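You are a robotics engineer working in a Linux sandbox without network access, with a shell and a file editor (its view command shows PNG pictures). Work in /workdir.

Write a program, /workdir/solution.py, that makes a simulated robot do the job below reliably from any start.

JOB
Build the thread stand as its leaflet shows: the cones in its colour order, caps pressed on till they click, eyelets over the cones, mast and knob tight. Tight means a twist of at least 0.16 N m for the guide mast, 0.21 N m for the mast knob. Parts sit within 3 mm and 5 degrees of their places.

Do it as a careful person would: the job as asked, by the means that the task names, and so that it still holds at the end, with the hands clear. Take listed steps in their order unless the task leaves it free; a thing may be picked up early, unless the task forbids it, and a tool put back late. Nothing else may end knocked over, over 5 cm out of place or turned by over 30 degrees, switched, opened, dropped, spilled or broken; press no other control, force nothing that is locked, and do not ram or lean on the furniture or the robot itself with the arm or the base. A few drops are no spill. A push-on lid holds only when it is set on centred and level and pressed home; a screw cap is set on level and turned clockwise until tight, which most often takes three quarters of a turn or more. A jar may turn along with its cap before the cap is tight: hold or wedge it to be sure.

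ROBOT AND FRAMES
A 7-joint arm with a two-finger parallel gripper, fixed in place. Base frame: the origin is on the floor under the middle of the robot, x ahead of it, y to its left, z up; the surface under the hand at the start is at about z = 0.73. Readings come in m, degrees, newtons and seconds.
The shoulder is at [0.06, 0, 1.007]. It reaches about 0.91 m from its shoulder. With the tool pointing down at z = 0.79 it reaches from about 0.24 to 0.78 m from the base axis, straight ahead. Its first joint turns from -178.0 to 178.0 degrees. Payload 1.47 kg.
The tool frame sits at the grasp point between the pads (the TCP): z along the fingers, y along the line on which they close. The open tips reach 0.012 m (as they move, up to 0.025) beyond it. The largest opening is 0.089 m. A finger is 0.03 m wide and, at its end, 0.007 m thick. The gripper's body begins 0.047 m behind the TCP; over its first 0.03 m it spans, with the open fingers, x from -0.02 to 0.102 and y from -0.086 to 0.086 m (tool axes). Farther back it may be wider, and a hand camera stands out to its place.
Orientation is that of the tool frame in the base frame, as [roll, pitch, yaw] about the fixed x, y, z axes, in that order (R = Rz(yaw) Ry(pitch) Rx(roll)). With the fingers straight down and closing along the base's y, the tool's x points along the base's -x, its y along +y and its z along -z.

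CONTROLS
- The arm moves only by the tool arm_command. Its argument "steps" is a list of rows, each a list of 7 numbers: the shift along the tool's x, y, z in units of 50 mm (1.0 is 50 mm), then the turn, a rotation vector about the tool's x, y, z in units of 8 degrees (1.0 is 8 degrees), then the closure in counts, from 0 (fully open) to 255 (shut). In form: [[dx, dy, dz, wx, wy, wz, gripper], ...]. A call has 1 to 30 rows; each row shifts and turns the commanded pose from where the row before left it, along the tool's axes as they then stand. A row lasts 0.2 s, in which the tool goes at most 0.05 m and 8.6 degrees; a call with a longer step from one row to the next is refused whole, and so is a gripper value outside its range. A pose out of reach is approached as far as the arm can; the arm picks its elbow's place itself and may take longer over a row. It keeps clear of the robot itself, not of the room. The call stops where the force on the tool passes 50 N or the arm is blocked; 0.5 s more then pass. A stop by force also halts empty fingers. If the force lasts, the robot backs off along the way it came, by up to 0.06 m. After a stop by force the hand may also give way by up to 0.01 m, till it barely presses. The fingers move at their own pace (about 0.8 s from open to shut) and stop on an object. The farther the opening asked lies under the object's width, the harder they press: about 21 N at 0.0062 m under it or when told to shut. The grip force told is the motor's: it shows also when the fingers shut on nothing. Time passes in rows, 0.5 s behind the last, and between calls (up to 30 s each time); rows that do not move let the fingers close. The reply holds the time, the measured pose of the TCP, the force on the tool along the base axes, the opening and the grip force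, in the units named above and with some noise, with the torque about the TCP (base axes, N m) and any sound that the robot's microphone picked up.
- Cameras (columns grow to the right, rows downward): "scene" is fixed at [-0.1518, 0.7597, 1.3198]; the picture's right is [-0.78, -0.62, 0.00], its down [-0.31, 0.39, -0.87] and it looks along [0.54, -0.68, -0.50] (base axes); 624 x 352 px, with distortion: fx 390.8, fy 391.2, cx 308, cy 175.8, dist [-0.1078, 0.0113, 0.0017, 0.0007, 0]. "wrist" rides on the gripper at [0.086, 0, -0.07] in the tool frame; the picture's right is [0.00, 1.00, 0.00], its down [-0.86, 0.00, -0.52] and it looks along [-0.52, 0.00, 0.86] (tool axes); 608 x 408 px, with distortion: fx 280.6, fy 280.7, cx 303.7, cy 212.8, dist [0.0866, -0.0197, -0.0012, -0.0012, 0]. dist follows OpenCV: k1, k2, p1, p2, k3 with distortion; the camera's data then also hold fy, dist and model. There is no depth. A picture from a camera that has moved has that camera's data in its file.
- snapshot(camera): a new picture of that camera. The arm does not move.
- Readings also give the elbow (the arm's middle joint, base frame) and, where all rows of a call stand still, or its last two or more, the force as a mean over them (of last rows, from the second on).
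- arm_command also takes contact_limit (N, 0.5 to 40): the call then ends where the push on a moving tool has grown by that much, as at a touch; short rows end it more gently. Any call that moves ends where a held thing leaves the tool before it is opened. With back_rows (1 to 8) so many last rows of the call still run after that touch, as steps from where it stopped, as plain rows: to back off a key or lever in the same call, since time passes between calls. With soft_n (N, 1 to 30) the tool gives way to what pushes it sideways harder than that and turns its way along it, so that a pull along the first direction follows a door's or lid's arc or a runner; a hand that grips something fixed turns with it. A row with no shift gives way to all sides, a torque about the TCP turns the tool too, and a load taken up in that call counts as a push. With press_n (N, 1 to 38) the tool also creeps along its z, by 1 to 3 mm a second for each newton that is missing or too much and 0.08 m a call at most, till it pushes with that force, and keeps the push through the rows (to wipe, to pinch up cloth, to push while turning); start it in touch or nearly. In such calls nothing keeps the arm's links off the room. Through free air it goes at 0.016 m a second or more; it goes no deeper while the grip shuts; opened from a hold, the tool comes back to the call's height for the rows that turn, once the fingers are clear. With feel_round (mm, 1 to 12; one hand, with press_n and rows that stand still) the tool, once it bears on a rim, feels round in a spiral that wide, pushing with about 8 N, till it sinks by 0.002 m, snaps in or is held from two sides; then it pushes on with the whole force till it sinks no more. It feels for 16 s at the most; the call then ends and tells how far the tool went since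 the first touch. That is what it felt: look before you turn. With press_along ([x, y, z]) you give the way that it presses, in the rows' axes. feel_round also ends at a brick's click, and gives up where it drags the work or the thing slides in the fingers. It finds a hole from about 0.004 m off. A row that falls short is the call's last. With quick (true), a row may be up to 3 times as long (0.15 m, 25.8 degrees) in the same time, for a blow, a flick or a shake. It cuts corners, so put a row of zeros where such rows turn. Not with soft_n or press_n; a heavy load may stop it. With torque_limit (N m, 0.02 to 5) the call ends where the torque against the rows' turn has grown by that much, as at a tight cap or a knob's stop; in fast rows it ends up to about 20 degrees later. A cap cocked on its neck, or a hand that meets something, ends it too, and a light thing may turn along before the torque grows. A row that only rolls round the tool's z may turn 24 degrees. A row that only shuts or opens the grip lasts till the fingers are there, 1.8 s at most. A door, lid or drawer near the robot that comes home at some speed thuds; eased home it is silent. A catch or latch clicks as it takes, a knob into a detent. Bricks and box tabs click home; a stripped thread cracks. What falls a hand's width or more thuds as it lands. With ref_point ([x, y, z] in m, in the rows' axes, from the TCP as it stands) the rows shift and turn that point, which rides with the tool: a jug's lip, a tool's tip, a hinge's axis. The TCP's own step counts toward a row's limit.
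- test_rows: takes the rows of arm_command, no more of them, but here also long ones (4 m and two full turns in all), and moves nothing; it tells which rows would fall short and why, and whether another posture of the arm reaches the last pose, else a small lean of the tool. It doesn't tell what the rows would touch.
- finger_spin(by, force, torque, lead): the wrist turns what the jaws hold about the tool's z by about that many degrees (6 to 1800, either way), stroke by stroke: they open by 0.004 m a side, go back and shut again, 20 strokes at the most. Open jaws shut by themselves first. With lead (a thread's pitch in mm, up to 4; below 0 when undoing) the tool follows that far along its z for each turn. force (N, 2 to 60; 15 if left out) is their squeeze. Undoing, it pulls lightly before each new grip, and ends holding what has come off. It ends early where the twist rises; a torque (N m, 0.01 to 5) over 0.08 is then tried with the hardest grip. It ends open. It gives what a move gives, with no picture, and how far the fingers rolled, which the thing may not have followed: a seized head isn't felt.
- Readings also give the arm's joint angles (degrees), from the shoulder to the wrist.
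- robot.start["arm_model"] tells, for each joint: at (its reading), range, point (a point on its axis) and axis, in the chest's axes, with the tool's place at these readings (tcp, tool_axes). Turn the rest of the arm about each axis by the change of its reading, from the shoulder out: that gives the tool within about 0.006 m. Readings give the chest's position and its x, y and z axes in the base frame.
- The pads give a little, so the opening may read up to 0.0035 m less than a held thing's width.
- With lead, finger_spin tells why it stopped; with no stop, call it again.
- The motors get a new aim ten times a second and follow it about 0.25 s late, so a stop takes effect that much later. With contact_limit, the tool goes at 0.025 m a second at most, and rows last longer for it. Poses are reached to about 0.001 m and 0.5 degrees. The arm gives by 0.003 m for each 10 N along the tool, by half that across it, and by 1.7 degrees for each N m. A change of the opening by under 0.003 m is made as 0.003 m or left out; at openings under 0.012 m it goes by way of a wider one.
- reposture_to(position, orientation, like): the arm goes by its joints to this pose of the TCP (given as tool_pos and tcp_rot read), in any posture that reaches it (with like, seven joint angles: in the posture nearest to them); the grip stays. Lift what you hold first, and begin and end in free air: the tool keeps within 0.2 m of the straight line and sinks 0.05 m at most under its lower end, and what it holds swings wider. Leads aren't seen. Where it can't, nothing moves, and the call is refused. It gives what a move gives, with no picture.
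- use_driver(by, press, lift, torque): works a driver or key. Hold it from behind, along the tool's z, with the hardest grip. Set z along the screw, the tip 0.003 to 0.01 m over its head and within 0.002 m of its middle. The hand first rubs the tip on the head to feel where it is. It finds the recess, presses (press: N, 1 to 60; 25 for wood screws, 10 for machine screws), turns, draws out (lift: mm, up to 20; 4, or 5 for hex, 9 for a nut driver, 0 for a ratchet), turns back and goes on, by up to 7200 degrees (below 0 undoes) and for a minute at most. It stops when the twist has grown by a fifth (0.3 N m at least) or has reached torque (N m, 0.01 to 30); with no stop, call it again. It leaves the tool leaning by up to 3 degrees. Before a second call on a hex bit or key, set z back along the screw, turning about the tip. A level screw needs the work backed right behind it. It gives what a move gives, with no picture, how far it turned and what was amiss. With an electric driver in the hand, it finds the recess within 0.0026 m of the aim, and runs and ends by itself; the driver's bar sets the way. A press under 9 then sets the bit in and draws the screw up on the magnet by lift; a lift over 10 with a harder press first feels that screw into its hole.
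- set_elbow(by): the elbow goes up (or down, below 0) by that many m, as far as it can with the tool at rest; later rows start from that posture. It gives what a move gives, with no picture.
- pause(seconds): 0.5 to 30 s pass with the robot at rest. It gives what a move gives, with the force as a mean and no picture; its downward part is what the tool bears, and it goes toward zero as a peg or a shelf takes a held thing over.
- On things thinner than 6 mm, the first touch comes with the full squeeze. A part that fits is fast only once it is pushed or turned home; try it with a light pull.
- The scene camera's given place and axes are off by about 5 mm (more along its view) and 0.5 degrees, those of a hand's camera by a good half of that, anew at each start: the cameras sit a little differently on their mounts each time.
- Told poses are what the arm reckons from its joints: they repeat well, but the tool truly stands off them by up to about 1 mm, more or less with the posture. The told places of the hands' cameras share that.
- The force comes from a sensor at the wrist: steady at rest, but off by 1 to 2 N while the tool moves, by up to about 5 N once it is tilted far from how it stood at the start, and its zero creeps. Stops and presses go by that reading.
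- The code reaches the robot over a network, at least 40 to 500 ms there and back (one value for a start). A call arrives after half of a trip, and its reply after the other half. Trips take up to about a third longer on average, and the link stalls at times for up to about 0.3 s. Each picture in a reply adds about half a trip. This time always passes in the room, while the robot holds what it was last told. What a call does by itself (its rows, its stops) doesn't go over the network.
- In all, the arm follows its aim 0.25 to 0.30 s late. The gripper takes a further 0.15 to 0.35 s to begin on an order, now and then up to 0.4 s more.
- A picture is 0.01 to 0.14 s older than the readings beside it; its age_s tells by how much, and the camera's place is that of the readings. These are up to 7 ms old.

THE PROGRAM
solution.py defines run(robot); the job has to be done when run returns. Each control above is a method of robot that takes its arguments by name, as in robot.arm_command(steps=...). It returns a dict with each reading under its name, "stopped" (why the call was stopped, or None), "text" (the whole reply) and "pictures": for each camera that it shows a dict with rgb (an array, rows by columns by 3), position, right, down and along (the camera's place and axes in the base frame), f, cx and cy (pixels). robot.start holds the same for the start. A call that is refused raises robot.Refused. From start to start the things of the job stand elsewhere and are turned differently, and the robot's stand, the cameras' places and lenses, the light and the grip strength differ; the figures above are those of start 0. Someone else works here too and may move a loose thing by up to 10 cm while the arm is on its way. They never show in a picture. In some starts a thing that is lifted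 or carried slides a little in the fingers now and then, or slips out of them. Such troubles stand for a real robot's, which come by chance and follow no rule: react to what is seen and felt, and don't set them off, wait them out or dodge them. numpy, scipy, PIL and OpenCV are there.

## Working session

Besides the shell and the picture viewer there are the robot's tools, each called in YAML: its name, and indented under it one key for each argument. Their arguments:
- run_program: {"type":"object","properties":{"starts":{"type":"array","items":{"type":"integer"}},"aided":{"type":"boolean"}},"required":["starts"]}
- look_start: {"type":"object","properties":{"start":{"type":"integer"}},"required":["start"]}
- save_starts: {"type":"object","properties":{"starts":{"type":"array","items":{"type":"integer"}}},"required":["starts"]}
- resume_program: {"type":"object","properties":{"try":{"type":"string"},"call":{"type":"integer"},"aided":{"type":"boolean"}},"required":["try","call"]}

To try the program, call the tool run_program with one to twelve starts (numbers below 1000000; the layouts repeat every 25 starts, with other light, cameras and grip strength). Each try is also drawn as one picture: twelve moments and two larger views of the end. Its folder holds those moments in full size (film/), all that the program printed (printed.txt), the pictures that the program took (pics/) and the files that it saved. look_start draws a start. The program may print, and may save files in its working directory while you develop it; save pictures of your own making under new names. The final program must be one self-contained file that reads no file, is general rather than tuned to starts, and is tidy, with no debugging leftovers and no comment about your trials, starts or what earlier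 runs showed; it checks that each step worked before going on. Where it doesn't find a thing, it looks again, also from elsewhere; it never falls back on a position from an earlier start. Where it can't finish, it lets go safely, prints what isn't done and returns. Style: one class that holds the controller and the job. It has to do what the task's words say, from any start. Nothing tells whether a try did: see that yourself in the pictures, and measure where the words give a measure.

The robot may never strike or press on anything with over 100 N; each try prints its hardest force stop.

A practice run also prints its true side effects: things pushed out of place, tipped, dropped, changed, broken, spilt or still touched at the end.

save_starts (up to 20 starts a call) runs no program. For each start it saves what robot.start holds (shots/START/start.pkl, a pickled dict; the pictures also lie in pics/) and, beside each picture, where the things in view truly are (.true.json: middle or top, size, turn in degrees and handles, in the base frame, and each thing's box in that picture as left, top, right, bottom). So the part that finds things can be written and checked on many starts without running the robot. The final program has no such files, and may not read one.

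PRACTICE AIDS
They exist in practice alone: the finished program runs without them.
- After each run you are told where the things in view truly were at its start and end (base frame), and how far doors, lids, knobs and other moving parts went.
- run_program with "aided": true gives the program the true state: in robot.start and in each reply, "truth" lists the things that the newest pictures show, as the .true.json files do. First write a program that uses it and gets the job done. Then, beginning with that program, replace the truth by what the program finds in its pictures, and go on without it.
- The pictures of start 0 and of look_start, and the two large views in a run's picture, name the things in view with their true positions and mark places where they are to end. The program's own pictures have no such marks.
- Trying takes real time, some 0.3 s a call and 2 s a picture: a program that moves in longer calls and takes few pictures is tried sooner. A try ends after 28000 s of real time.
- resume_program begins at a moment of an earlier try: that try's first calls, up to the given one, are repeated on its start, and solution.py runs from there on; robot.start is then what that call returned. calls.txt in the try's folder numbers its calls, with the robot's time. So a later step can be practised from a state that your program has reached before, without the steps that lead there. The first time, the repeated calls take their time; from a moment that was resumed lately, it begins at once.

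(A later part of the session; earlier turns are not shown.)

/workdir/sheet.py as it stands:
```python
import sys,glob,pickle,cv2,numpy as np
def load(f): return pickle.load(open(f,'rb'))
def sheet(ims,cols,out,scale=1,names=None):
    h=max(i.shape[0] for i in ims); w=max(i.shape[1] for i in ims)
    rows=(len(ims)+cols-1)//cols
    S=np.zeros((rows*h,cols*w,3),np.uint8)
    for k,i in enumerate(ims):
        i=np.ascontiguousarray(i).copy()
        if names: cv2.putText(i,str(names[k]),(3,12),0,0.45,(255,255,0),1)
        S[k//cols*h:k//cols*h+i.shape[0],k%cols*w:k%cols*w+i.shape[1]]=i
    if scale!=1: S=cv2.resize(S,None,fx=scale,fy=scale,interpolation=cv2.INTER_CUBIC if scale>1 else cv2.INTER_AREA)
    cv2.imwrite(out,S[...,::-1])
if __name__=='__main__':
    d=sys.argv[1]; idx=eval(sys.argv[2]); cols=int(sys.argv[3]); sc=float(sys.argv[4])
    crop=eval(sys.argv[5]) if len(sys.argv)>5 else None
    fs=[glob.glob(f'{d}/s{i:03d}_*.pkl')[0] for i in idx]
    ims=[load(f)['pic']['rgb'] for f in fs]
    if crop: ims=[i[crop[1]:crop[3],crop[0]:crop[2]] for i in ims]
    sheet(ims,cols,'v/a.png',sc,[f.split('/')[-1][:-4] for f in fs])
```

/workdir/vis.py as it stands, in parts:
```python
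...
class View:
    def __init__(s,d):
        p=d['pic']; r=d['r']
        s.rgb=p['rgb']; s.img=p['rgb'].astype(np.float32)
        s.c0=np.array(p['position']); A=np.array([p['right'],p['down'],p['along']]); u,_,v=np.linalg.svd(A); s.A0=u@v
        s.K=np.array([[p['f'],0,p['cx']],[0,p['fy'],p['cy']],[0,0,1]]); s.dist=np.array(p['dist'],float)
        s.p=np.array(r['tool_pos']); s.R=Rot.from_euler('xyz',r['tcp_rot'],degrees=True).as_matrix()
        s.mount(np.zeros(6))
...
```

```bash
cd /workdir; cat $(ls -d runs/* | tail -1)/log.txt | tr -d ',' 
```

```text
 move [0.45 0.15 1.03] 1.9 [450.4 149.9 1030.4] [179.9 -0.2 140.0] F [-0.1 0.1 0.2] T [-0.03 -0.01 -0.01] o 0.0889 0.1 J [31 -11 -9 119 -1 72 -117] None []
still 3.0 [450.3 150.0 1030.4] [179.9 -0.1 140.1] F [0.0 0.2 0.1] T [-0.03 0.0 0.0] o 0.0889 0.1 J [31 -11 -9 119 -1 72 -117] None ['mean force: [-0.07 0.21 0.17]']
still 4.0 [450.3 150.0 1030.4] [179.9 -0.1 140.1] F [0.0 0.1 0.2] T [-0.01 0.0 -0.01] o 0.0889 0.0 J [31 -11 -9 119 -1 72 -117] None ['mean force: [-0.07 0.21 0.2]']
0.3mm 5.0 [450.3 150.0 1030.4] [179.9 -0.1 140.1] F [0.1 0.1 0.1] T [-0.01 0.01 -0.01] o 0.0889 0.1 J [31 -11 -9 119 -1 72 -117] None []
0.3mm 6.1 [450.3 150.0 1030.4] [179.9 -0.1 140.1] F [0.0 0.2 0.3] T [-0.04 0.01 0.0] o 0.0889 0.1 J [31 -11 -9 119 -1 72 -117] None []
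0.3mm 7.1 [449.6 150.9 1030.3] [179.9 -0.1 140.1] F [0.0 0.0 0.2] T [-0.01 -0.01 0.0] o 0.0889 0.1 J [31 -12 -9 119 -1 72 -117] None []
0.3mm 8.1 [449.7 150.8 1030.3] [179.9 -0.1 140.1] F [-0.1 -0.1 0.3] T [0.0 -0.01 0.0] o 0.0889 0.1 J [31 -11 -9 119 -1 72 -117] None []
 move [0.45 0.15 1.03] 9.2 [449.7 150.8 1030.3] [179.9 -0.1 140.1] F [0.0 0.1 0.3] T [-0.01 0.0 0.0] o 0.0889 0.1 J [31 -11 -9 119 -1 72 -117] None []
 move [0.45 0.15 1.03] 10.2 [449.1 149.4 1029.2] [-180.0 0.4 140.0] F [-0.1 0.2 0.1] T [-0.03 -0.01 0.0] o 0.0889 0.1 J [31 -12 -9 119 -2 72 -117] None []
 move [0.45 0.15 1.03] 11.3 [450.7 149.7 1030.8] [179.9 -0.1 140.1] F [-0.2 -0.1 0.3] T [0.01 -0.03 -0.01] o 0.0889 0.0 J [31 -11 -9 118 -1 72 -117] None []
grip 30 12.9 [450.9 149.7 1030.8] [-179.6 -0.2 140.1] F [0.1 0.2 0.1] T [-0.03 0.01 0.0] o 0.078 0.0 J [31 -11 -9 118 -1 73 -117] None ['mean force: [-0.01 0.08 0.21]']
grip 60 14.6 [450.9 149.7 1030.7] [-179.6 -0.2 140.1] F [0.1 0.2 0.1] T [-0.03 0.01 0.0] o 0.0679 0.1 J [31 -11 -9 118 -1 73 -117] None ['mean force: [0.05 0.09 0.16]']
grip 90 16.6 [450.9 149.7 1030.7] [-179.6 -0.2 140.1] F [0.1 0.1 0.2] T [-0.02 0.01 0.0] o 0.0581 0.1 J [31 -11 -9 118 -1 73 -117] None ['mean force: [0.06 0.12 0.15]']
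grip 120 18.4 [450.9 149.7 1030.7] [-179.6 -0.2 140.1] F [0.2 0.0 0.2] T [-0.01 0.02 0.0] o 0.0469 0.0 J [31 -11 -9 118 -1 73 -117] None ['mean force: [0.11 0.07 0.2]']
grip 150 20.5 [450.9 149.7 1030.7] [-179.6 -0.2 140.1] F [0.2 0.0 0.2] T [0.0 0.03 0.0] o 0.0367 0.0 J [31 -11 -9 118 -1 73 -117] None ['mean force: [0.12 0.09 0.19]']
grip 180 22.3 [450.9 149.7 1030.7] [-179.6 -0.2 140.1] F [0.0 0.1 0.1] T [-0.02 0.0 0.0] o 0.0259 0.1 J [31 -11 -9 118 -1 73 -117] None ['mean force: [0.1 0.08 0.18]']
grip 210 24.2 [450.9 149.7 1030.7] [-179.6 -0.2 140.1] F [0.2 0.2 0.1] T [-0.03 0.03 -0.01] o 0.0161 0.1 J [31 -11 -9 118 -1 73 -117] None ['mean force: [0.12 0.08 0.13]']
grip 230 26.0 [450.9 149.7 1030.7] [-179.6 -0.2 140.1] F [0.2 0.1 0.2] T [-0.02 0.02 -0.01] o 0.0077 0.0 J [31 -11 -9 118 -1 73 -117] None ['mean force: [0.18 0.09 0.09]']
grip 245 28.4 [450.9 149.7 1030.7] [-179.6 -0.2 140.1] F [0.1 0.1 0.2] T [-0.01 0.02 -0.01] o 0.0035 0.1 J [31 -11 -9 118 -1 73 -117] None ['mean force: [0.16 0.08 0.13]']
grip 255 30.5 [450.9 149.7 1030.7] [-179.6 -0.2 140.1] F [0.2 0.1 0.2] T [-0.02 0.03 -0.01] o 0.0 16.7 J [31 -11 -9 118 -1 73 -117] None ['mean force: [0.15 0.07 0.12]']
grip 255 31.9 [450.9 149.7 1030.7] [-179.6 -0.2 140.1] F [0.2 0.0 0.1] T [-0.01 0.02 -0.01] o 0.0 17.2 J [31 -11 -9 118 -1 73 -117] None ['mean force: [0.17 0.05 0.09]']
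 move [0.525 0.05  0.8  ] 34.1 [524.7 49.6 799.5] [-179.9 0.1 99.5] F [0.1 0.1 0.1] T [-0.01 0.02 0.0] o 0.0 17.7 J [21 15 -15 128 6 36 -98] None []
touch move [0.525 0.05  0.76 ] 36.5 [525.0 50.5 788.0] [180.0 0.1 99.7] F [-0.1 0.2 0.7] T [-0.03 0.02 0.0] o 0.0 15.1 J [20 17 -14 128 7 34 -98] stopped in row 8: the force on the tool changed by as much as was asked; the commanded pose now lies on the row's line as far along as the tool got ["stopped in row 8: the force on the tool changed by as much as was asked; the commanded pose now lies on the row's line as far along as the tool got"]
still 37.7 [525.1 50.6 788.0] [179.9 0.2 99.7] F [0.0 0.2 0.2] T [-0.03 0.0 0.0] o 0.0 17.3 J [20 17 -14 128 7 34 -98] None ['mean force: [0.04 0.16 0.29]']
 move [0.525 0.05  0.8  ] 38.7 [524.7 49.7 799.8] [179.8 -0.4 100.2] F [0.1 -0.2 0.1] T [0.01 0.03 -0.02] o 0.0 17.0 J [20 15 -14 128 7 36 -99] None []
grip 170 40.4 [525.2 50.1 799.7] [-180.0 -0.3 100.2] F [0.2 0.2 0.3] T [-0.03 0.04 0.0] o 0.0301 0.0 J [20 15 -14 128 7 36 -99] None ['mean force: [0.12 0.1 0.14]']
 move [0.525 0.05  0.8  ] 41.4 [525.2 49.7 800.9] [-180.0 -0.3 100.2] F [0.0 0.1 0.2] T [-0.01 0.0 0.0] o 0.0301 0.0 J [20 15 -14 128 6 36 -99] None []
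touch move [0.525 0.05  0.76 ] 43.5 [524.4 49.8 791.4] [179.8 0.2 100.2] F [-0.3 -0.2 0.3] T [0.02 0.06 0.0] o 0.0297 0.1 J [20 16 -14 129 6 35 -98] stopped in row 7: the force on the tool changed by as much as was asked; the commanded pose now lies on the row's line as far along as the tool got ["stopped in row 7: the force on the tool changed by as much as was asked; the commanded pose now lies on the row's line as far along as the tool got"]
still 44.8 [524.7 49.9 791.7] [179.8 0.2 100.2] F [-0.2 0.0 0.3] T [-0.01 0.06 0.0] o 0.0297 0.2 J [20 16 -14 129 6 35 -98] None ['mean force: [-0.38 -0.02 0.31]']
 move [0.525 0.05  0.8  ] 45.8 [524.9 49.9 800.4] [-180.0 -0.3 99.7] F [0.3 0.3 0.1] T [-0.04 0.04 0.0] o 0.0301 0.0 J [20 15 -14 128 6 36 -98] None []
grip 100 47.5 [524.9 50.2 800.2] [-180.0 -0.3 99.7] F [0.1 0.1 0.2] T [-0.02 0.01 0.0] o 0.0539 0.0 J [20 15 -14 128 6 36 -98] None ['mean force: [0.12 0.11 0.15]']
 move [0.525 0.05  0.8  ] 48.5 [525.0 50.1 800.3] [-179.8 0.4 100.2] F [0.3 0.1 0.0] T [-0.02 0.04 0.0] o 0.0539 0.1 J [20 15 -14 128 5 36 -98] None []
touch move [0.525 0.05  0.76 ] 50.0 [525.4 50.3 798.4] [-179.8 0.4 100.2] F [-0.2 0.3 0.7] T [-0.05 0.02 0.0] o 0.0539 0.0 J [20 15 -14 128 5 36 -98] stopped in row 4: the force on the tool changed by as much as was asked; the commanded pose now lies on the row's line as far along as the tool got ["stopped in row 4: the force on the tool changed by as much as was asked; the commanded pose now lies on the row's line as far along as the tool got"]
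still 51.2 [524.7 49.6 798.2] [-179.8 0.4 100.2] F [0.3 0.2 0.1] T [-0.04 0.04 0.0] o 0.0539 0.1 J [20 15 -14 128 5 36 -98] None ['mean force: [0.09 0.27 0.37]']
 move [0.525 0.05  0.8  ] 52.3 [525.6 50.0 800.2] [-180.0 -0.3 99.8] F [0.1 -0.1 0.2] T [0.01 0.01 -0.01] o 0.0539 0.1 J [20 15 -14 128 6 36 -98] None []
grip 0 54.1 [525.6 49.9 800.5] [-180.0 -0.3 99.7] F [0.2 0.1 0.2] T [-0.02 0.03 -0.01] o 0.0889 0.1 J [20 15 -14 128 6 36 -98] None ['mean force: [0.16 0.06 0.18]']
 move [0.525 0.05  0.8  ] 55.1 [524.8 49.6 799.1] [179.7 0.2 100.2] F [0.1 0.2 0.0] T [-0.03 0.02 0.0] o 0.0889 0.1 J [20 15 -14 129 6 36 -98] None []
touch move [0.525 0.05  0.76 ] 58.7 [524.5 49.8 776.2] [-180.0 -0.3 100.2] F [0.1 0.0 0.5] T [-0.01 0.02 0.0] o 0.0889 0.1 J [19 18 -13 129 8 33 -100] stopped in row 14: the force on the tool changed by as much as was asked; the commanded pose now lies on the row's line as far along as the tool got ["stopped in row 14: the force on the tool changed by as much as was asked; the commanded pose now lies on the row's line as far along as the tool got"]
still 59.9 [524.5 49.8 776.2] [-180.0 -0.3 100.2] F [0.0 0.2 0.2] T [-0.03 0.02 0.0] o 0.0889 0.1 J [19 18 -13 129 8 33 -100] None ['mean force: [0.01 0.07 0.34]']
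 move [0.525 0.05  0.8  ] 60.9 [525.4 50.2 800.2] [-179.8 0.4 99.7] F [0.1 -0.1 0.4] T [0.01 0.02 0.0] o 0.0889 0.1 J [20 15 -14 128 5 36 -97] None []
grip 130 62.6 [525.3 50.1 799.3] [-179.8 0.4 99.7] F [0.2 0.2 0.1] T [-0.04 0.03 0.0] o 0.043 0.1 J [20 15 -14 128 5 36 -97] None ['mean force: [0.17 0.19 0.13]']
 move [0.5253 0.0501 1.03  ] 64.6 [525.3 49.0 1029.5] [-179.9 0.0 99.7] F [0.2 -0.1 -0.2] T [0.01 0.03 0.0] o 0.043 0.0 J [20 -2 -13 108 0 73 -93] None []
 move [0.5645 0.25   1.03  ] 66.9 [563.9 249.8 1030.7] [-179.9 0.0 150.1] F [0.1 -0.4 -0.1] T [0.04 0.04 0.0] o 0.043 0.1 J [27 17 -1 84 0 78 -124] None []
 move [0.5645 0.25   0.93  ] 68.4 [565.3 250.1 930.2] [-179.8 0.0 150.0] F [0.2 0.2 0.2] T [-0.02 0.03 -0.01] o 0.043 0.1 J [30 19 -4 97 1 62 -124] None []
palm move [0.5645 0.25   0.86  ] 71.8 [565.0 250.5 897.3] [-179.8 0.0 150.0] F [0.1 -0.1 0.7] T [0.02 0.02 0.0] o 0.043 0.1 J [29 21 -3 100 1 58 -124] stopped in row 13: the force on the tool changed by as much as was asked; the commanded pose now lies on the row's line as far along as the tool got ["stopped in row 13: the force on the tool changed by as much as was asked; the commanded pose now lies on the row's line as far along as the tool got"]
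 move [0.5645 0.25   0.912 ] 73.2 [564.0 249.9 911.2] [179.7 0.2 150.1] F [0.2 -0.1 0.0] T [0.0 0.04 0.0] o 0.043 0.0 J [29 20 -3 100 1 59 -124] None []
grip 255 75.2 [563.9 249.9 911.9] [179.7 0.2 150.1] F [0.3 0.0 0.2] T [0.0 0.02 0.0] o 0.0259 20.8 J [29 20 -3 100 1 59 -124] None ['mean force: [0.28 -0.08 0.1]']
 move [0.5645 0.25   0.97  ] 77.0 [565.1 249.3 969.7] [-179.9 0.0 150.0] F [0.3 -0.1 -1.3] T [0.01 0.04 -0.01] o 0.0259 20.8 J [29 18 -3 93 1 68 -124] None []
 move [0.5575 0.0504 0.955 ] 79.3 [556.9 51.0 954.6] [179.9 -0.2 135.3] F [0.2 0.0 -1.6] T [-0.02 0.03 -0.01] o 0.0259 20.9 J [16 6 -11 111 1 62 -130] None []
stud move [0.5575 0.0504 0.92  ] 82.6 [557.3 50.5 941.9] [179.9 -0.2 134.7] F [-0.3 -0.2 0.3] T [0.01 0.03 -0.01] o 0.0259 21.5 J [16 7 -11 112 1 60 -130] stopped in row 9: the force on the tool changed by as much as was asked; the commanded pose now lies on the row's line as far along as the tool got ["stopped in row 9: the force on the tool changed by as much as was asked; the commanded pose now lies on the row's line as far along as the tool got"]
feel 91.1 [560.6 50.7 941.8] [-179.3 -0.1 134.9] F [-4.3 -0.8 0.9] T [0.08 0.01 0.01] o 0.0259 21.1 J [16 8 -10 111 1 61 -130] stopped in row 3: it sank and bears again or is held from two sides; the commanded pose is now the measured one ['mean force: [-2.33 0.18 6.62]' 'the tool went since the first touch: [0.0031 0.0004 -0.0002]' 'stopped in row 3: it sank and bears again or is held from two sides; the commanded pose is now the measured one']
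spin 135.1 [557.6 51.1 938.8] [179.1 0.0 -45.4] F [0.2 -0.1 -0.2] T [0.01 0.02 0.0] o 0.0392 0.1 J [14 7 -9 112 0 60 50] None ['mean force: [0.08 -0.22 -0.24]' 'fingers rolled: 720.0' 'strokes: 5']
spin 194.9 [557.9 50.7 936.7] [179.5 0.2 -2.1] F [0.3 -0.2 -0.1] T [0.04 0.05 0.0] o 0.0399 0.1 J [6 7 0 112 0 59 8] the twist at the wrist rose to the torque asked for ['mean force: [0.25 -0.16 0.09]' 'fingers rolled: 716.0' 'strokes: 7' 'stopped: the twist at the wrist rose to the torque asked for']
```

```bash
cd /workdir && ls -l --time-style=full-iso runs/006_start0/*.pkl | awk '{print $7,$9}'; ls -l --time-style=full-iso runs/005_start0/*.pkl | awk '{print $7,$9}' | sed -n '1p;2p;3p;$p'; python3 sheet.py runs/006_start0 "[5,11,12,13,15,16,17,18,14]" 3 1
```

```text
19:34:58.176199114 runs/006_start0/s000_g30.pkl
19:35:01.867258384 runs/006_start0/s001_g60.pkl
19:35:06.213563443 runs/006_start0/s002_g90.pkl
19:35:09.871735560 runs/006_start0/s003_g120.pkl
19:35:13.573274937 runs/006_start0/s004_g150.pkl
19:35:17.494954784 runs/006_start0/s005_g180.pkl
19:35:20.920184032 runs/006_start0/s006_g210.pkl
19:35:24.556674413 runs/006_start0/s007_g230.pkl
19:35:29.347290520 runs/006_start0/s008_g245.pkl
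19:35:33.157291175 runs/006_start0/s009_g255.pkl
19:36:57.264158923 runs/006_start0/s010_palm.pkl
19:37:05.507345779 runs/006_start0/s011_held.pkl
19:37:10.473593771 runs/006_start0/s012_held.pkl
19:37:14.228305916 runs/006_start0/s013_over.pkl
19:37:15.533307820 runs/006_start0/s014_over.pkl
19:37:21.959067226 runs/006_start0/s015_on.pkl
19:37:57.090003753 runs/006_start0/s016_on.pkl
19:40:22.719708176 runs/006_start0/s017_spun.pkl
19:43:11.076298684 runs/006_start0/s018_spun.pkl
19:28:48.755328294 runs/005_start0/s000_base.pkl
19:28:53.058865512 runs/005_start0/s001_base.pkl
19:28:57.781231080 runs/005_start0/s002_base.pkl
19:30:43.131637972 runs/005_start0/s030_x.pkl
```

View /workdir/v/a.png

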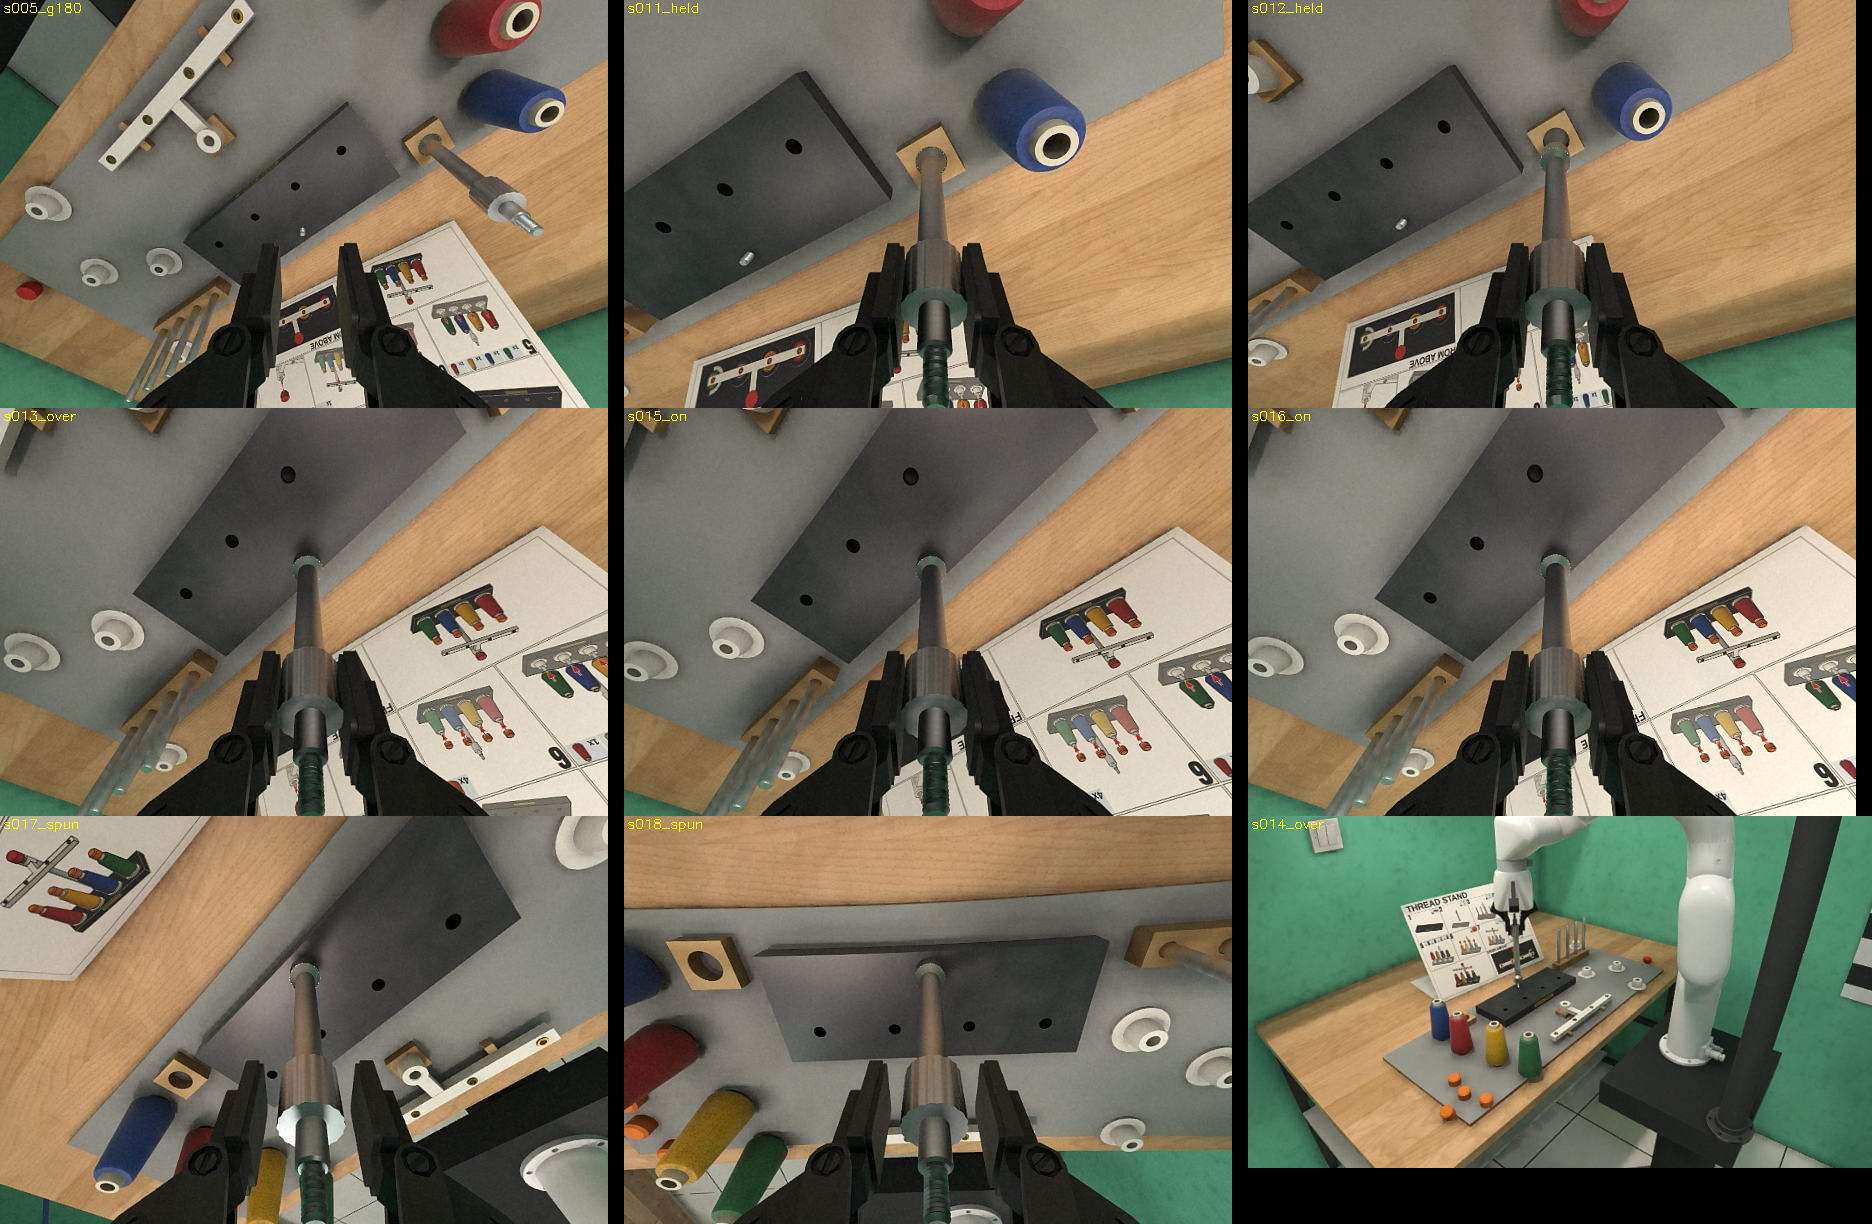

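```bash
cd /workdir
cat > dev.py <<'EOF'
import numpy as np, json, os, pickle, time, builtins
from scipy.spatial.transform import Rotation as Rot
_log=open('log.txt','w')
def print(*a,**k):
    builtins.print(*a,file=_log,flush=True,**k)
def pose(r):
    return np.array(r['tool_pos']), Rot.from_euler('xyz', r['tcp_rot'], degrees=True).as_matrix()
def down(yaw, pitch=0):
    return (Rot.from_euler('z', yaw, degrees=True)*Rot.from_euler('y', pitch, degrees=True)).as_matrix() @ np.diag([-1,1,-1.])
def cnt(mm): return int(np.clip(round((88.9-mm)/0.349),0,255))
def f(v,k=1,n=1): return ' '.join('%.*f'%(n,x*k) for x in v)
class C:
    def __init__(s, robot):
        s.robot=robot; s.r=robot.start; s.g=0; s.n=0; s.p,s.R=pose(s.r); s.t0=time.time()
    def show(s,tag=''):
        r=s.r
        extra=[l[:70] for l in r['text'].split('\n') if l.split(':')[0] not in ('t','tool_pos','tcp_rot','contact_force','torque','opening','grip_force','joint angles','elbow','chest position','chest axes',"joints allow a turn about the tool's z of")]
        if tag or r['stopped']: print(tag,'t%.0f/%.0f'%(r['t'],time.time()-s.t0),'p',f(r['tool_pos'],1000),'r',f(r['tcp_rot']),'F',f(r['contact_force']),'Tz',r['torque'][2],'o%.1f/%.0f'%(r['opening']*1000,r['grip_force']),'J3/7',f(r['joint angles'][2::4],1,0),*extra)
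    def rows(s,p,R,step=0.045,p0=None,R0=None):
        if p0 is None: p0,R0=s.p,s.R
        rv=Rot.from_matrix(R0.T@R).as_rotvec()
        n=int(max(1,np.ceil(np.linalg.norm(p-p0)/step),np.ceil(np.degrees(np.linalg.norm(rv))/8)))
        rows=[];Rk=R0
        for k in range(n):
            rows.append(list(Rk.T@(np.array(p)-p0)/n/0.05)+list(np.degrees(rv)/n/8)+[s.g])
            Rk=Rk@Rot.from_rotvec(rv/n).as_matrix()
        return [[float(v) for v in r] for r in rows]
    def path(s,pts,step=0.045,tag='',**kw):
        rows=[];p0,R0=s.p,s.R
        for p,R in pts:
            p=np.array(p,float); R=R0 if R is None else R
            rows+=s.rows(p,R,step,p0,R0); p0,R0=p,R
        for i in range(0,len(rows),30):
            s.r=s.robot.arm_command(steps=rows[i:i+30],**kw)
        s.p,s.R=p0,R0
        if s.r['stopped']: s.p[2]=s.r['tool_pos'][2]
        s.show(tag)
    def move(s,p,R=None,**kw): s.path([(p,R)],**kw)
    def z(s,z,**kw): s.move([s.p[0],s.p[1],z],**kw)
    def cmd(s,rows,tag='',**kw):
        s.r=s.robot.arm_command(steps=[[float(v) for v in r]+([s.g] if len(r)==6 else []) for r in rows],**kw); s.show(tag)
        if kw or np.abs([r[:6] for r in rows]).max()>0: s.p,s.R=pose(s.r)
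    def grip(s,g,tag=''):
        s.g=g; s.cmd([[0]*6],tag)
    def snap(s,name='',cam='wrist'):
        r=s.robot.snapshot(camera=cam)
        pickle.dump(dict(pic=r['pictures'][cam],r={k:v for k,v in s.r.items() if k not in('pictures','truth')},truth=r.get('truth')),open('s%03d_%s.pkl'%(s.n,name),'wb')); s.n+=1
        return r
    def via(s,p,R,z=1.0,**kw):
        s.path([([s.p[0],s.p[1],max(z,s.p[2])],None),([p[0],p[1],max(z,p[2])],R),(p,R)],**kw)
EOF
cat > solution.py <<'EOF'
import sys; sys.path.insert(0,'/workdir')
from dev import *
def run(robot):
    c=C(robot)
    if robot.start['tool_pos'][1]>0.2: A(c,robot)
    else: B(c,robot)
def A(c,robot):
    H=np.array([0.4975,0.0504+0.114]); R=down(-50)
    c.g=cnt(30)
    c.via([0.565,-0.151,0.875],down(-80),1.0,tag='pin'); c.grip(255,'grip'); c.snap('pin')
    c.z(0.93,tag='lift')
    c.move([*H,0.93],R); c.snap('pinheld')
    for off in (3,2,1.2,0):
        c.move([H[0],H[1]+off/1000,0.906],tag='off %s'%off)
        c.z(0.890,step=0.002,contact_limit=3,tag='try')
        if c.p[2]<0.895: break
    c.z(0.865,step=0.003,contact_limit=3,tag='deep')
    c.cmd([[0]*6]*8,'press',press_n=15); c.snap('pinin')
    c.z(c.p[2]+0.004,step=0.001,contact_limit=4,tag='pull')
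    c.cmd([[0]*6]*8,'press',press_n=25)
    c.grip(cnt(30)); c.z(0.93); c.snap('pinin')
    # seat
    c.g=cnt(55)
    c.via([0.470,-0.175,0.769],down(-80),0.93,tag='seat'); c.grip(255,'grip'); c.snap('seat')
    c.via([*H,0.935],R,0.935); c.snap('seatheld')
    for off in (3,2,1.2,0):
        c.move([H[0],H[1]+off/1000,0.925],tag='off %s'%off)
        c.z(0.905,step=0.002,contact_limit=3,tag='try')
        if c.p[2]<0.908: break
    c.snap('seaton')
    c.z(0.83,step=0.004,contact_limit=3,tag='deep')
    c.z(c.p[2]+0.002); c.grip(cnt(45),'drop'); c.snap('seatdown')
    c.z(0.93)
    # cone
    c.g=cnt(65)
    c.via([0.478,0.330,0.835],down(-10),0.93,tag='cone'); c.grip(255,'grip'); c.snap('cone')
    c.via([*H,1.0],R,1.0); c.snap('coneheld')
    c.z(0.96,step=0.004,contact_limit=3,tag='try')
    c.z(0.85,step=0.004,contact_limit=3,tag='deep'); c.snap('coneon')
    c.grip(cnt(55),'drop'); c.z(0.93); c.snap('coneon')
    # cap
    c.g=cnt(45)
    c.via([0.403,0.414,0.766],down(-10),0.93,tag='cap'); c.grip(255,'grip'); c.snap('cap')
    c.via([*H,0.93],R,0.93); c.snap('capheld')
    for off in (2.5,1.2,0):
        c.move([H[0],H[1]+off/1000,0.92],tag='off %s'%off)
        c.z(0.895,step=0.002,contact_limit=3,tag='try')
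    c.snap('capon')
    for F in (8,14,20,28):
        c.cmd([[0]*6]*6,'press %d'%F,press_n=F)
    c.snap('capon'); c.grip(cnt(45),'drop'); c.z(0.93); c.snap('capon'); c.snap('end','scene')
def B(c,robot):
    S=np.array([0.5575,0.0504])
    c.r=robot.reposture_to(position=[0.45,0.2,1.03],orientation=[180,0,150],like=[24,0,0,100,0,80,-126]); c.p,c.R=pose(c.r); c.show('repost')
    c.g=cnt(45)
    c.via([0.5645,0.25,0.912],down(-30),1.0); c.grip(255,'grip')
    c.path([([0.5645,0.25,0.965],None),([*S,0.965],down(30+5+10-90)),]); 
    for off in (3,2,1.2,0):
        c.move([S[0],S[1]+off/1000,0.954],tag='off %s'%off)
        c.z(0.935,step=0.002,contact_limit=3,tag='try')
        if c.p[2]<0.945: break
    c.move([*S,c.p[2]],tag='centre')
    for k in range(7):
        c.cmd([[0,0,0.083/50,0,0,3]]*11,'turn',torque_limit=0.12)
        if c.r['stopped']: break
        c.grip(cnt(36)); c.cmd([[0,0,0,0,0,-3]]*11); c.move([*S,c.p[2]],down(-45)); c.grip(255,'grip')
    c.r=robot.finger_spin(by=360,force=20,torque=0.3,lead=1.25); c.p,c.R=pose(c.r); c.show('spin'); c.g=cnt(40)
    c.z(1.0); c.snap('mast')
    c.path([([0.45,0.05,1.0],down(-110)),([0.40,0.05,0.9],down(-50))]); c.snap('guide')
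    # guide by hub
    c.move([0.3855,0.05,0.85],down(-90)); c.z(0.777); c.grip(255,'grip'); c.snap('guide')
    c.z(1.02,tag='lift'); c.snap('guideheld')
    c.move([*S,1.02]); c.snap('guideheld'); c.snap('guideheld','scene')
    c.z(1.002); c.z(0.955,step=0.002,contact_limit=3,tag='try'); c.snap('guideon')
    c.grip(cnt(45),'drop'); c.z(1.02); c.snap('guideon')
    # knob
    c.g=cnt(48)
    c.via([0.3664,-0.3987,0.757],down(-100),1.02); c.grip(255,'grip'); c.snap('knob')
    c.via([*S,1.02],down(-45),1.02); c.snap('knobheld')
    c.z(1.003); c.z(0.975,step=0.002,contact_limit=3,tag='try'); c.snap('knobon')
    c.r=robot.finger_spin(by=1800,force=20,torque=0.3,lead=1.25); c.p,c.R=pose(c.r); c.show('spin'); c.g=cnt(44)
    c.z(1.04); c.snap('end'); c.snap('end','scene')
EOF
```

```text
(no output)
```

run_program:
  starts: [0,25]
  aided: true

```text
start 0: the program ran to its end; ended at 111 s after 61 calls; force stops 0; side effects: none; picture: runs/007_start0/film.png
truly, at the start (base frame, m): spool pin middle [0.565, -0.151, 0.81], turned -90.0 degrees; cone seat middle [0.47, -0.175, 0.751], turned -90.0 degrees; red thread cone middle [0.478, 0.33, 0.791], turned 125.0 degrees; spool pin middle [0.565, -0.197, 0.81], turned -90.0 degrees; cone seat middle [0.416, -0.272, 0.751], turned 50.0 degrees; yellow thread cone middle [0.383, 0.305, 0.791], turned -105.0 degrees; spool pin middle [0.565, -0.243, 0.81], turned -90.0 degrees; cone seat middle [0.304, -0.206, 0.751], turned -39.0 degrees; blue thread cone middle [0.56, 0.325, 0.791], turned -90.0 degrees; spool pin middle [0.565, -0.289, 0.81], turned -90.0 degrees; cone seat middle [0.643, -0.353, 0.742], turned 85.0 degrees; green thread cone middle [0.298, 0.288, 0.791], turned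 5.0 degrees; thread guide middle [0.358, 0.05, 0.761], turned -90.0 degrees; spool cap middle [0.342, 0.481, 0.744], turned 133.0 degrees; spool cap middle [0.403, 0.414, 0.748], turned 8.0 degrees; spool cap middle [0.305, 0.412, 0.748], turned -52.0 degrees
truly, at the end (base frame, m): spool pin middle [0.541, 0.234, 0.762], turned -46.0 degrees; cone seat middle [0.506, 0.173, 0.776], turned -63.0 degrees; red thread cone middle [0.416, 0.095, 0.762], turned -170.0 degrees; spool pin middle [0.565, -0.197, 0.81], turned -90.0 degrees; cone seat middle [0.416, -0.272, 0.751], turned 50.0 degrees; yellow thread cone middle [0.383, 0.305, 0.791], turned -105.0 degrees; spool pin middle [0.565, -0.243, 0.81], turned -90.0 degrees; cone seat middle [0.304, -0.206, 0.751], turned -39.0 degrees; blue thread cone middle [0.56, 0.325, 0.791], turned -90.0 degrees; spool pin middle [0.565, -0.289, 0.81], turned -90.0 degrees; cone seat middle [0.643, -0.353, 0.742], turned 85.0 degrees; green thread cone middle [0.298, 0.288, 0.791], turned 5.0 degrees; thread guide middle [0.358, 0.05, 0.761], turned -90.0 degrees; spool cap middle [0.343, 0.481, 0.744], turned 133.0 degrees; spool cap middle [0.503, 0.168, 0.797], turned -35.0 degrees; spool cap middle [0.305, 0.412, 0.748], turned -52.0 degrees

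start 25: the program ran to its end; ended at 178 s after 69 calls; force stops 1, the hardest at 50 N; side effects: none; picture: runs/007_start25/film.png
truly, at the start (base frame, m): spool pin middle [0.565, -0.151, 0.81], turned -90.0 degrees; cone seat middle [0.47, -0.175, 0.751], turned -90.0 degrees; red thread cone middle [0.478, 0.33, 0.791], turned 125.0 degrees; spool pin middle [0.565, -0.197, 0.81], turned -90.0 degrees; cone seat middle [0.416, -0.272, 0.751], turned 50.0 degrees; yellow thread cone middle [0.383, 0.305, 0.791], turned -105.0 degrees; spool pin middle [0.565, -0.243, 0.81], turned -90.0 degrees; cone seat middle [0.304, -0.206, 0.751], turned -39.0 degrees; blue thread cone middle [0.56, 0.325, 0.791], turned -90.0 degrees; spool pin middle [0.565, -0.289, 0.81], turned -90.0 degrees; cone seat middle [0.643, -0.352, 0.742], turned 85.0 degrees; green thread cone middle [0.298, 0.288, 0.791], turned 5.0 degrees; thread guide middle [0.358, 0.05, 0.761], turned -90.0 degrees; spool cap middle [0.342, 0.481, 0.744], turned 133.0 degrees; spool cap middle [0.403, 0.414, 0.748], turned 8.0 degrees; spool cap middle [0.305, 0.412, 0.748], turned -52.0 degrees
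truly, at the end (base frame, m): spool pin middle [0.565, -0.151, 0.81], turned -90.0 degrees; cone seat middle [0.47, -0.175, 0.751], turned -90.0 degrees; red thread cone middle [0.478, 0.33, 0.791], turned 125.0 degrees; spool pin middle [0.565, -0.197, 0.81], turned -90.0 degrees; cone seat middle [0.416, -0.272, 0.751], turned 50.0 degrees; yellow thread cone middle [0.383, 0.305, 0.791], turned -105.0 degrees; spool pin middle [0.565, -0.243, 0.81], turned -90.0 degrees; cone seat middle [0.304, -0.206, 0.751], turned -39.0 degrees; blue thread cone middle [0.56, 0.325, 0.791], turned -90.0 degrees; spool pin middle [0.565, -0.289, 0.81], turned -90.0 degrees; cone seat middle [0.643, -0.352, 0.742], turned 85.0 degrees; green thread cone middle [0.298, 0.288, 0.791], turned 5.0 degrees; thread guide middle [0.531, 0.06, 0.949], turned -111.0 degrees; spool cap middle [0.342, 0.481, 0.744], turned 133.0 degrees; spool cap middle [0.403, 0.414, 0.748], turned 8.0 degrees; spool cap middle [0.305, 0.412, 0.748], turned -52.0 degrees
```

```bash
cd /workdir; for d in $(ls -d runs/* | tail -2); do echo $d; ls -l --time-style=full-iso $d/*.pkl | awk '{print $7}' | sed -n '1p;$p'; cat $d/log.txt | sed 's/the force on the tool changed.*/touch/' ; done
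```

```text
runs/007_start0
19:45:56.545769947
19:49:31.121400763
pin t5/4 p 565.0 -151.8 874.5 r -180.0 0.2 100.0 F 0.0 -0.1 0.2 Tz 0.01 o29.7/0 J3/7 -29 -125
grip t6/7 p 565.1 -151.4 874.7 r -180.0 0.2 100.1 F 0.1 0.1 0.3 Tz 0.0 o11.5/21 J3/7 -29 -125 mean force: [0.04, -0.07, 0.16]
lift t8/13 p 564.6 -151.6 930.0 r 179.9 -0.1 100.0 F 0.0 0.2 -0.3 Tz 0.0 o11.5/21 J3/7 -30 -123
 t11/18 p 497.3 164.4 929.3 r -180.0 0.2 129.9 F 0.1 0.2 0.2 Tz 0.0 o0.0/17 J3/7 -10 -109 stopped in row 8: the held thing left the tool; the commanded pose is 
off 3 t12/22 p 497.4 166.9 906.0 r 180.0 0.1 129.8 F 0.1 0.0 0.3 Tz 0.01 o0.0/17 J3/7 -9 -109
try t15/25 p 497.5 166.7 889.8 r 180.0 0.1 129.9 F -0.1 0.0 0.3 Tz 0.01 o0.0/17 J3/7 -9 -110
deep t18/28 p 497.7 166.7 864.6 r 180.0 0.2 129.9 F 0.1 0.0 0.3 Tz 0.0 o0.0/18 J3/7 -9 -110
press t20/32 p 497.7 167.0 816.4 r 180.0 0.1 129.8 F 0.1 0.2 0.4 Tz 0.0 o0.0/17 J3/7 -8 -111 mean force: [0.46, 0.19, 0.23]
pull t22/35 p 497.3 167.1 820.9 r 180.0 0.2 129.9 F -0.1 0.0 0.1 Tz -0.01 o0.0/17 J3/7 -8 -111
press t25/40 p 497.6 166.4 788.3 r -180.0 0.0 129.9 F -11.3 -4.3 26.2 Tz 0.01 o0.0/15 J3/7 -7 -112 mean force: [-3.5, -1.3, 8.65]
seat t33/56 p 472.5 -176.0 762.3 r 179.4 0.3 99.9 F 0.8 1.2 8.3 Tz 0.02 o56.7/4 J3/7 -25 -135
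grip t35/62 p 471.3 -177.4 765.3 r 178.9 0.5 99.6 F -4.0 0.5 16.1 Tz 0.04 o49.3/18 J3/7 -26 -135 mean force: [-2.37, 1.36, 13.09]
off 3 t40/73 p 497.3 168.3 912.7 r -179.8 0.2 129.9 F 0.2 0.1 0.0 Tz 0.0 o45.1/20 J3/7 -6 -109
try t43/77 p 497.2 168.1 891.9 r -179.8 0.2 129.9 F 0.2 0.1 0.0 Tz 0.0 o45.1/20 J3/7 -6 -109
deep t48/87 p 497.5 167.5 818.9 r -179.9 0.2 129.9 F 0.0 0.1 0.0 Tz 0.0 o45.1/19 J3/7 -5 -110
drop t51/92 p 497.3 167.6 820.8 r -179.9 0.2 129.9 F 0.2 0.1 0.2 Tz 0.0 o45.1/0 J3/7 -5 -110 mean force: [0.17, 0.08, 0.06]
cone t56/98 p 478.1 331.1 823.1 r -179.7 0.1 169.9 F 0.3 0.0 0.2 Tz 0.0 o65.1/0 J3/7 2 -130
grip t59/105 p 478.0 330.8 822.7 r -179.7 0.1 169.9 F 0.1 0.1 0.2 Tz -0.01 o42.7/21 J3/7 2 -130 mean force: [0.17, 0.09, 0.22]
try t66/121 p 496.7 165.6 949.0 r 180.0 0.3 130.3 F 0.0 -0.1 -0.5 Tz 0.0 o42.7/21 J3/7 -4 -109
deep t71/129 p 497.0 165.4 871.5 r 179.9 0.3 130.3 F 0.2 0.0 0.5 Tz -0.01 o42.7/21 J3/7 -4 -110 stopped in row 22: touch
drop t73/138 p 496.9 165.4 871.4 r 179.9 0.3 129.8 F -0.1 -0.3 0.3 Tz 0.0 o55.3/0 J3/7 -4 -109 mean force: [-0.07, -0.18, 0.24]
cap t78/148 p 402.8 414.5 764.9 r -179.8 0.2 170.0 F 0.4 0.2 0.2 Tz -0.01 o45.1/0 J3/7 9 -114
grip t80/154 p 403.1 414.2 765.2 r -179.9 0.2 170.0 F 0.3 0.0 0.2 Tz -0.01 o27.6/20 J3/7 9 -114 mean force: [0.28, -0.01, 0.16]
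off 2.5 t85/165 p 497.1 167.3 920.4 r 180.0 0.1 130.0 F 0.2 0.0 0.1 Tz -0.01 o27.6/21 J3/7 -0 -109
try t88/171 p 497.0 167.6 895.3 r -179.9 0.1 130.0 F 0.3 -0.1 0.0 Tz 0.0 o27.6/21 J3/7 -0 -109
off 1.2 t90/173 p 496.8 166.4 919.8 r 180.0 0.1 130.0 F 0.4 -0.1 0.0 Tz 0.0 o27.6/21 J3/7 -0 -109
try t93/179 p 497.3 166.4 895.1 r -179.9 0.1 130.0 F 0.3 -0.1 0.0 Tz 0.0 o27.6/21 J3/7 -0 -109
off 0 t94/180 p 496.8 165.2 920.0 r -179.9 0.1 130.0 F 0.1 -0.1 -0.2 Tz -0.01 o27.6/21 J3/7 -0 -109
try t98/186 p 497.1 165.1 895.6 r -179.9 0.1 130.0 F 0.2 -0.1 0.1 Tz 0.0 o27.6/21 J3/7 -0 -109
press 8 t100/192 p 497.4 165.0 875.8 r 180.0 0.1 130.0 F 0.2 -0.1 0.1 Tz 0.0 o27.6/21 J3/7 0 -109 mean force: [0.39, -0.04, -0.02]
press 14 t102/196 p 497.2 164.6 841.0 r -179.9 0.1 130.0 F 0.1 0.1 0.2 Tz 0.0 o27.6/21 J3/7 0 -109 mean force: [0.55, 0.06, -0.06]
press 20 t104/201 p 499.8 165.6 813.3 r 179.7 0.2 130.0 F -2.4 -1.3 14.6 Tz 0.01 o27.6/21 J3/7 0 -109 mean force: [-0.54, -0.36, 4.57]
press 28 t106/211 p 501.5 166.6 812.4 r 179.1 0.3 130.1 F -5.0 -2.0 26.4 Tz 0.03 o27.6/21 J3/7 0 -109 mean force: [-5.53, -2.22, 25.17]
drop t108/221 p 501.7 167.0 812.3 r 179.1 0.3 130.1 F 0.3 -0.3 0.0 Tz 0.0 o44.8/0 J3/7 1 -109 mean force: [0.09, -0.22, 0.65]
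runs/007_start25
19:48:49.151051024
19:52:42.460098189
repost t6/7 p 450.1 200.0 1029.8 r 180.0 -0.1 150.2 F 0.0 0.2 -0.1 Tz 0.01 o88.8/0 J3/7 5 -124
grip t10/12 p 564.9 249.8 912.5 r 180.0 -0.1 149.7 F 0.2 0.3 -0.2 Tz 0.0 o25.9/28 J3/7 0 -123 mean force: [0.18, 0.21, -0.08]
off 3 t13/16 p 556.8 52.8 954.8 r 179.9 0.1 134.8 F -0.1 0.2 -1.2 Tz 0.01 o25.9/28 J3/7 -7 -129
try t14/20 p 557.1 52.6 949.5 r 179.9 0.1 134.8 F 0.3 0.1 0.1 Tz 0.0 o25.9/28 J3/7 -7 -129 stopped in row 5: touch
off 2 t15/23 p 557.2 51.9 954.0 r -180.0 0.1 134.8 F 0.2 0.2 -1.6 Tz -0.01 o25.9/28 J3/7 -7 -130
try t16/27 p 557.3 52.0 949.5 r -180.0 0.2 134.9 F 0.4 -0.2 0.1 Tz 0.0 o25.9/28 J3/7 -7 -130 stopped in row 5: touch
off 1.2 t17/29 p 556.6 50.5 953.9 r -180.0 0.1 134.8 F -0.1 0.0 -1.6 Tz -0.02 o25.9/28 J3/7 -7 -130
try t19/35 p 557.0 50.1 942.4 r -180.0 0.1 134.8 F 0.6 -0.1 -2.3 Tz -0.02 o25.9/28 J3/7 -7 -130 stopped in row 8: touch
centre t20/37 p 557.0 50.1 942.4 r -180.0 0.1 134.8 F 0.6 -0.4 -2.7 Tz -0.01 o25.9/28 J3/7 -7 -130
turn t23/47 p 557.2 50.3 941.8 r 180.0 0.0 -129.2 F 0.2 -0.2 -0.4 Tz 0.0 o25.9/28 J3/7 -19 133
grip t29/56 p 557.0 51.0 941.6 r -179.6 -0.1 134.7 F -1.8 -1.4 0.4 Tz -0.03 o25.6/28 J3/7 -2 -129 mean force: [-0.96, -0.62, 0.32]
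turn t32/68 p 556.9 50.1 940.6 r 179.9 -0.1 -129.3 F -2.6 -1.3 0.4 Tz 0.01 o25.6/28 J3/7 -21 133
grip t38/78 p 557.1 50.5 940.5 r -179.9 0.1 134.8 F -1.9 -1.5 0.8 Tz -0.02 o25.3/28 J3/7 -3 -129 mean force: [-0.8, -0.58, 0.35]
turn t41/91 p 557.3 50.4 939.7 r 179.9 -0.1 -129.0 F -2.9 -1.0 0.2 Tz 0.0 o25.3/28 J3/7 -22 132
grip t47/100 p 557.4 50.2 939.8 r 179.8 -0.3 134.6 F -0.9 -0.7 0.3 Tz 0.0 o25.3/28 J3/7 -3 -130 mean force: [-0.35, -0.22, 0.16]
turn t50/113 p 557.1 50.5 938.9 r -180.0 -0.1 -129.2 F 0.5 -0.3 -0.2 Tz -0.03 o25.3/28 J3/7 -22 132
grip t56/123 p 557.3 50.3 938.6 r 179.7 -0.1 134.9 F -1.7 -1.4 0.2 Tz -0.02 o25.6/28 J3/7 -4 -130 mean force: [-0.82, -0.55, 0.16]
turn t59/134 p 557.1 50.3 937.5 r 180.0 0.1 -129.2 F -2.8 -1.2 0.7 Tz 0.02 o25.6/28 J3/7 -22 132
grip t65/143 p 556.9 50.5 937.5 r -179.7 0.3 134.7 F -0.7 -0.4 0.2 Tz 0.01 o25.9/28 J3/7 -3 -129 mean force: [-0.41, -0.03, 0.19]
turn t66/149 p 557.3 50.4 937.2 r 179.7 0.0 26.7 F -0.2 -0.3 -0.3 Tz -0.03 o25.3/28 J3/7 -8 -22 stopped in row 6: the torque grew by the amount asked; the commanded p
spin t79/179 p 557.5 50.2 937.1 r 180.0 0.1 -0.7 F 0.1 0.3 0.1 Tz -0.01 o38.4/0 J3/7 -9 5 mean force: [0.1, 0.24, -0.01] fingers rolled: 10.0 strokes: 2 stopped: the twist at the wrist rose to the torque asked for
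 t87/191 p 385.8 49.9 786.7 r -179.5 0.0 90.3 F 0.4 -0.3 2.9 Tz 0.0 o41.6/1 J3/7 -12 -80 stops so far: 1, the hardest at 50 N stopped in row 2: the force on the tool passed its limit at 50 N (the 
grip t89/197 p 386.2 49.8 787.5 r -179.5 0.0 90.3 F 1.0 0.0 2.4 Tz -0.01 o28.0/28 J3/7 -12 -80 mean force: [0.54, -0.03, 2.49] stops so far: 1, the hardest at 50 N
lift t91/203 p 386.8 49.8 1018.9 r -179.5 0.0 90.2 F 0.2 0.2 -0.9 Tz 0.0 o28.0/28 J3/7 -8 -78 stops so far: 1, the hardest at 50 N
try t96/214 p 558.7 50.7 989.2 r -179.5 0.0 90.2 F -0.6 -0.3 0.0 Tz 0.0 o28.0/28 J3/7 -13 -86 stops so far: 1, the hardest at 50 N stopped in row 8: touch
drop t97/219 p 558.8 50.7 989.2 r -179.5 0.0 90.2 F 0.4 0.1 0.0 Tz -0.01 o45.1/0 J3/7 -13 -86 mean force: [-0.2, -0.04, 0.01] stops so far: 1, the hardest at 50 N
grip t105/230 p 367.9 -399.2 759.4 r -179.4 0.2 80.2 F 0.2 0.0 -0.1 Tz -0.01 o29.6/28 J3/7 -32 -150 mean force: [0.31, -0.14, -0.05] stops so far: 1, the hardest at 50 N
try t112/246 p 558.9 51.6 998.2 r -179.5 -0.3 135.3 F 0.1 0.0 0.7 Tz 0.0 o29.6/28 J3/7 -11 -130 stops so far: 1, the hardest at 50 N stopped in row 5: touch
spin t177/412 p 557.2 50.3 996.4 r 179.8 0.1 -145.4 F 0.2 0.2 0.1 Tz -0.01 o44.5/0 J3/7 -7 150 mean force: [0.28, 0.25, -0.02] stops so far: 1, the hardest at 50 N fingers rolled: 1180.0 strokes: 7
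```

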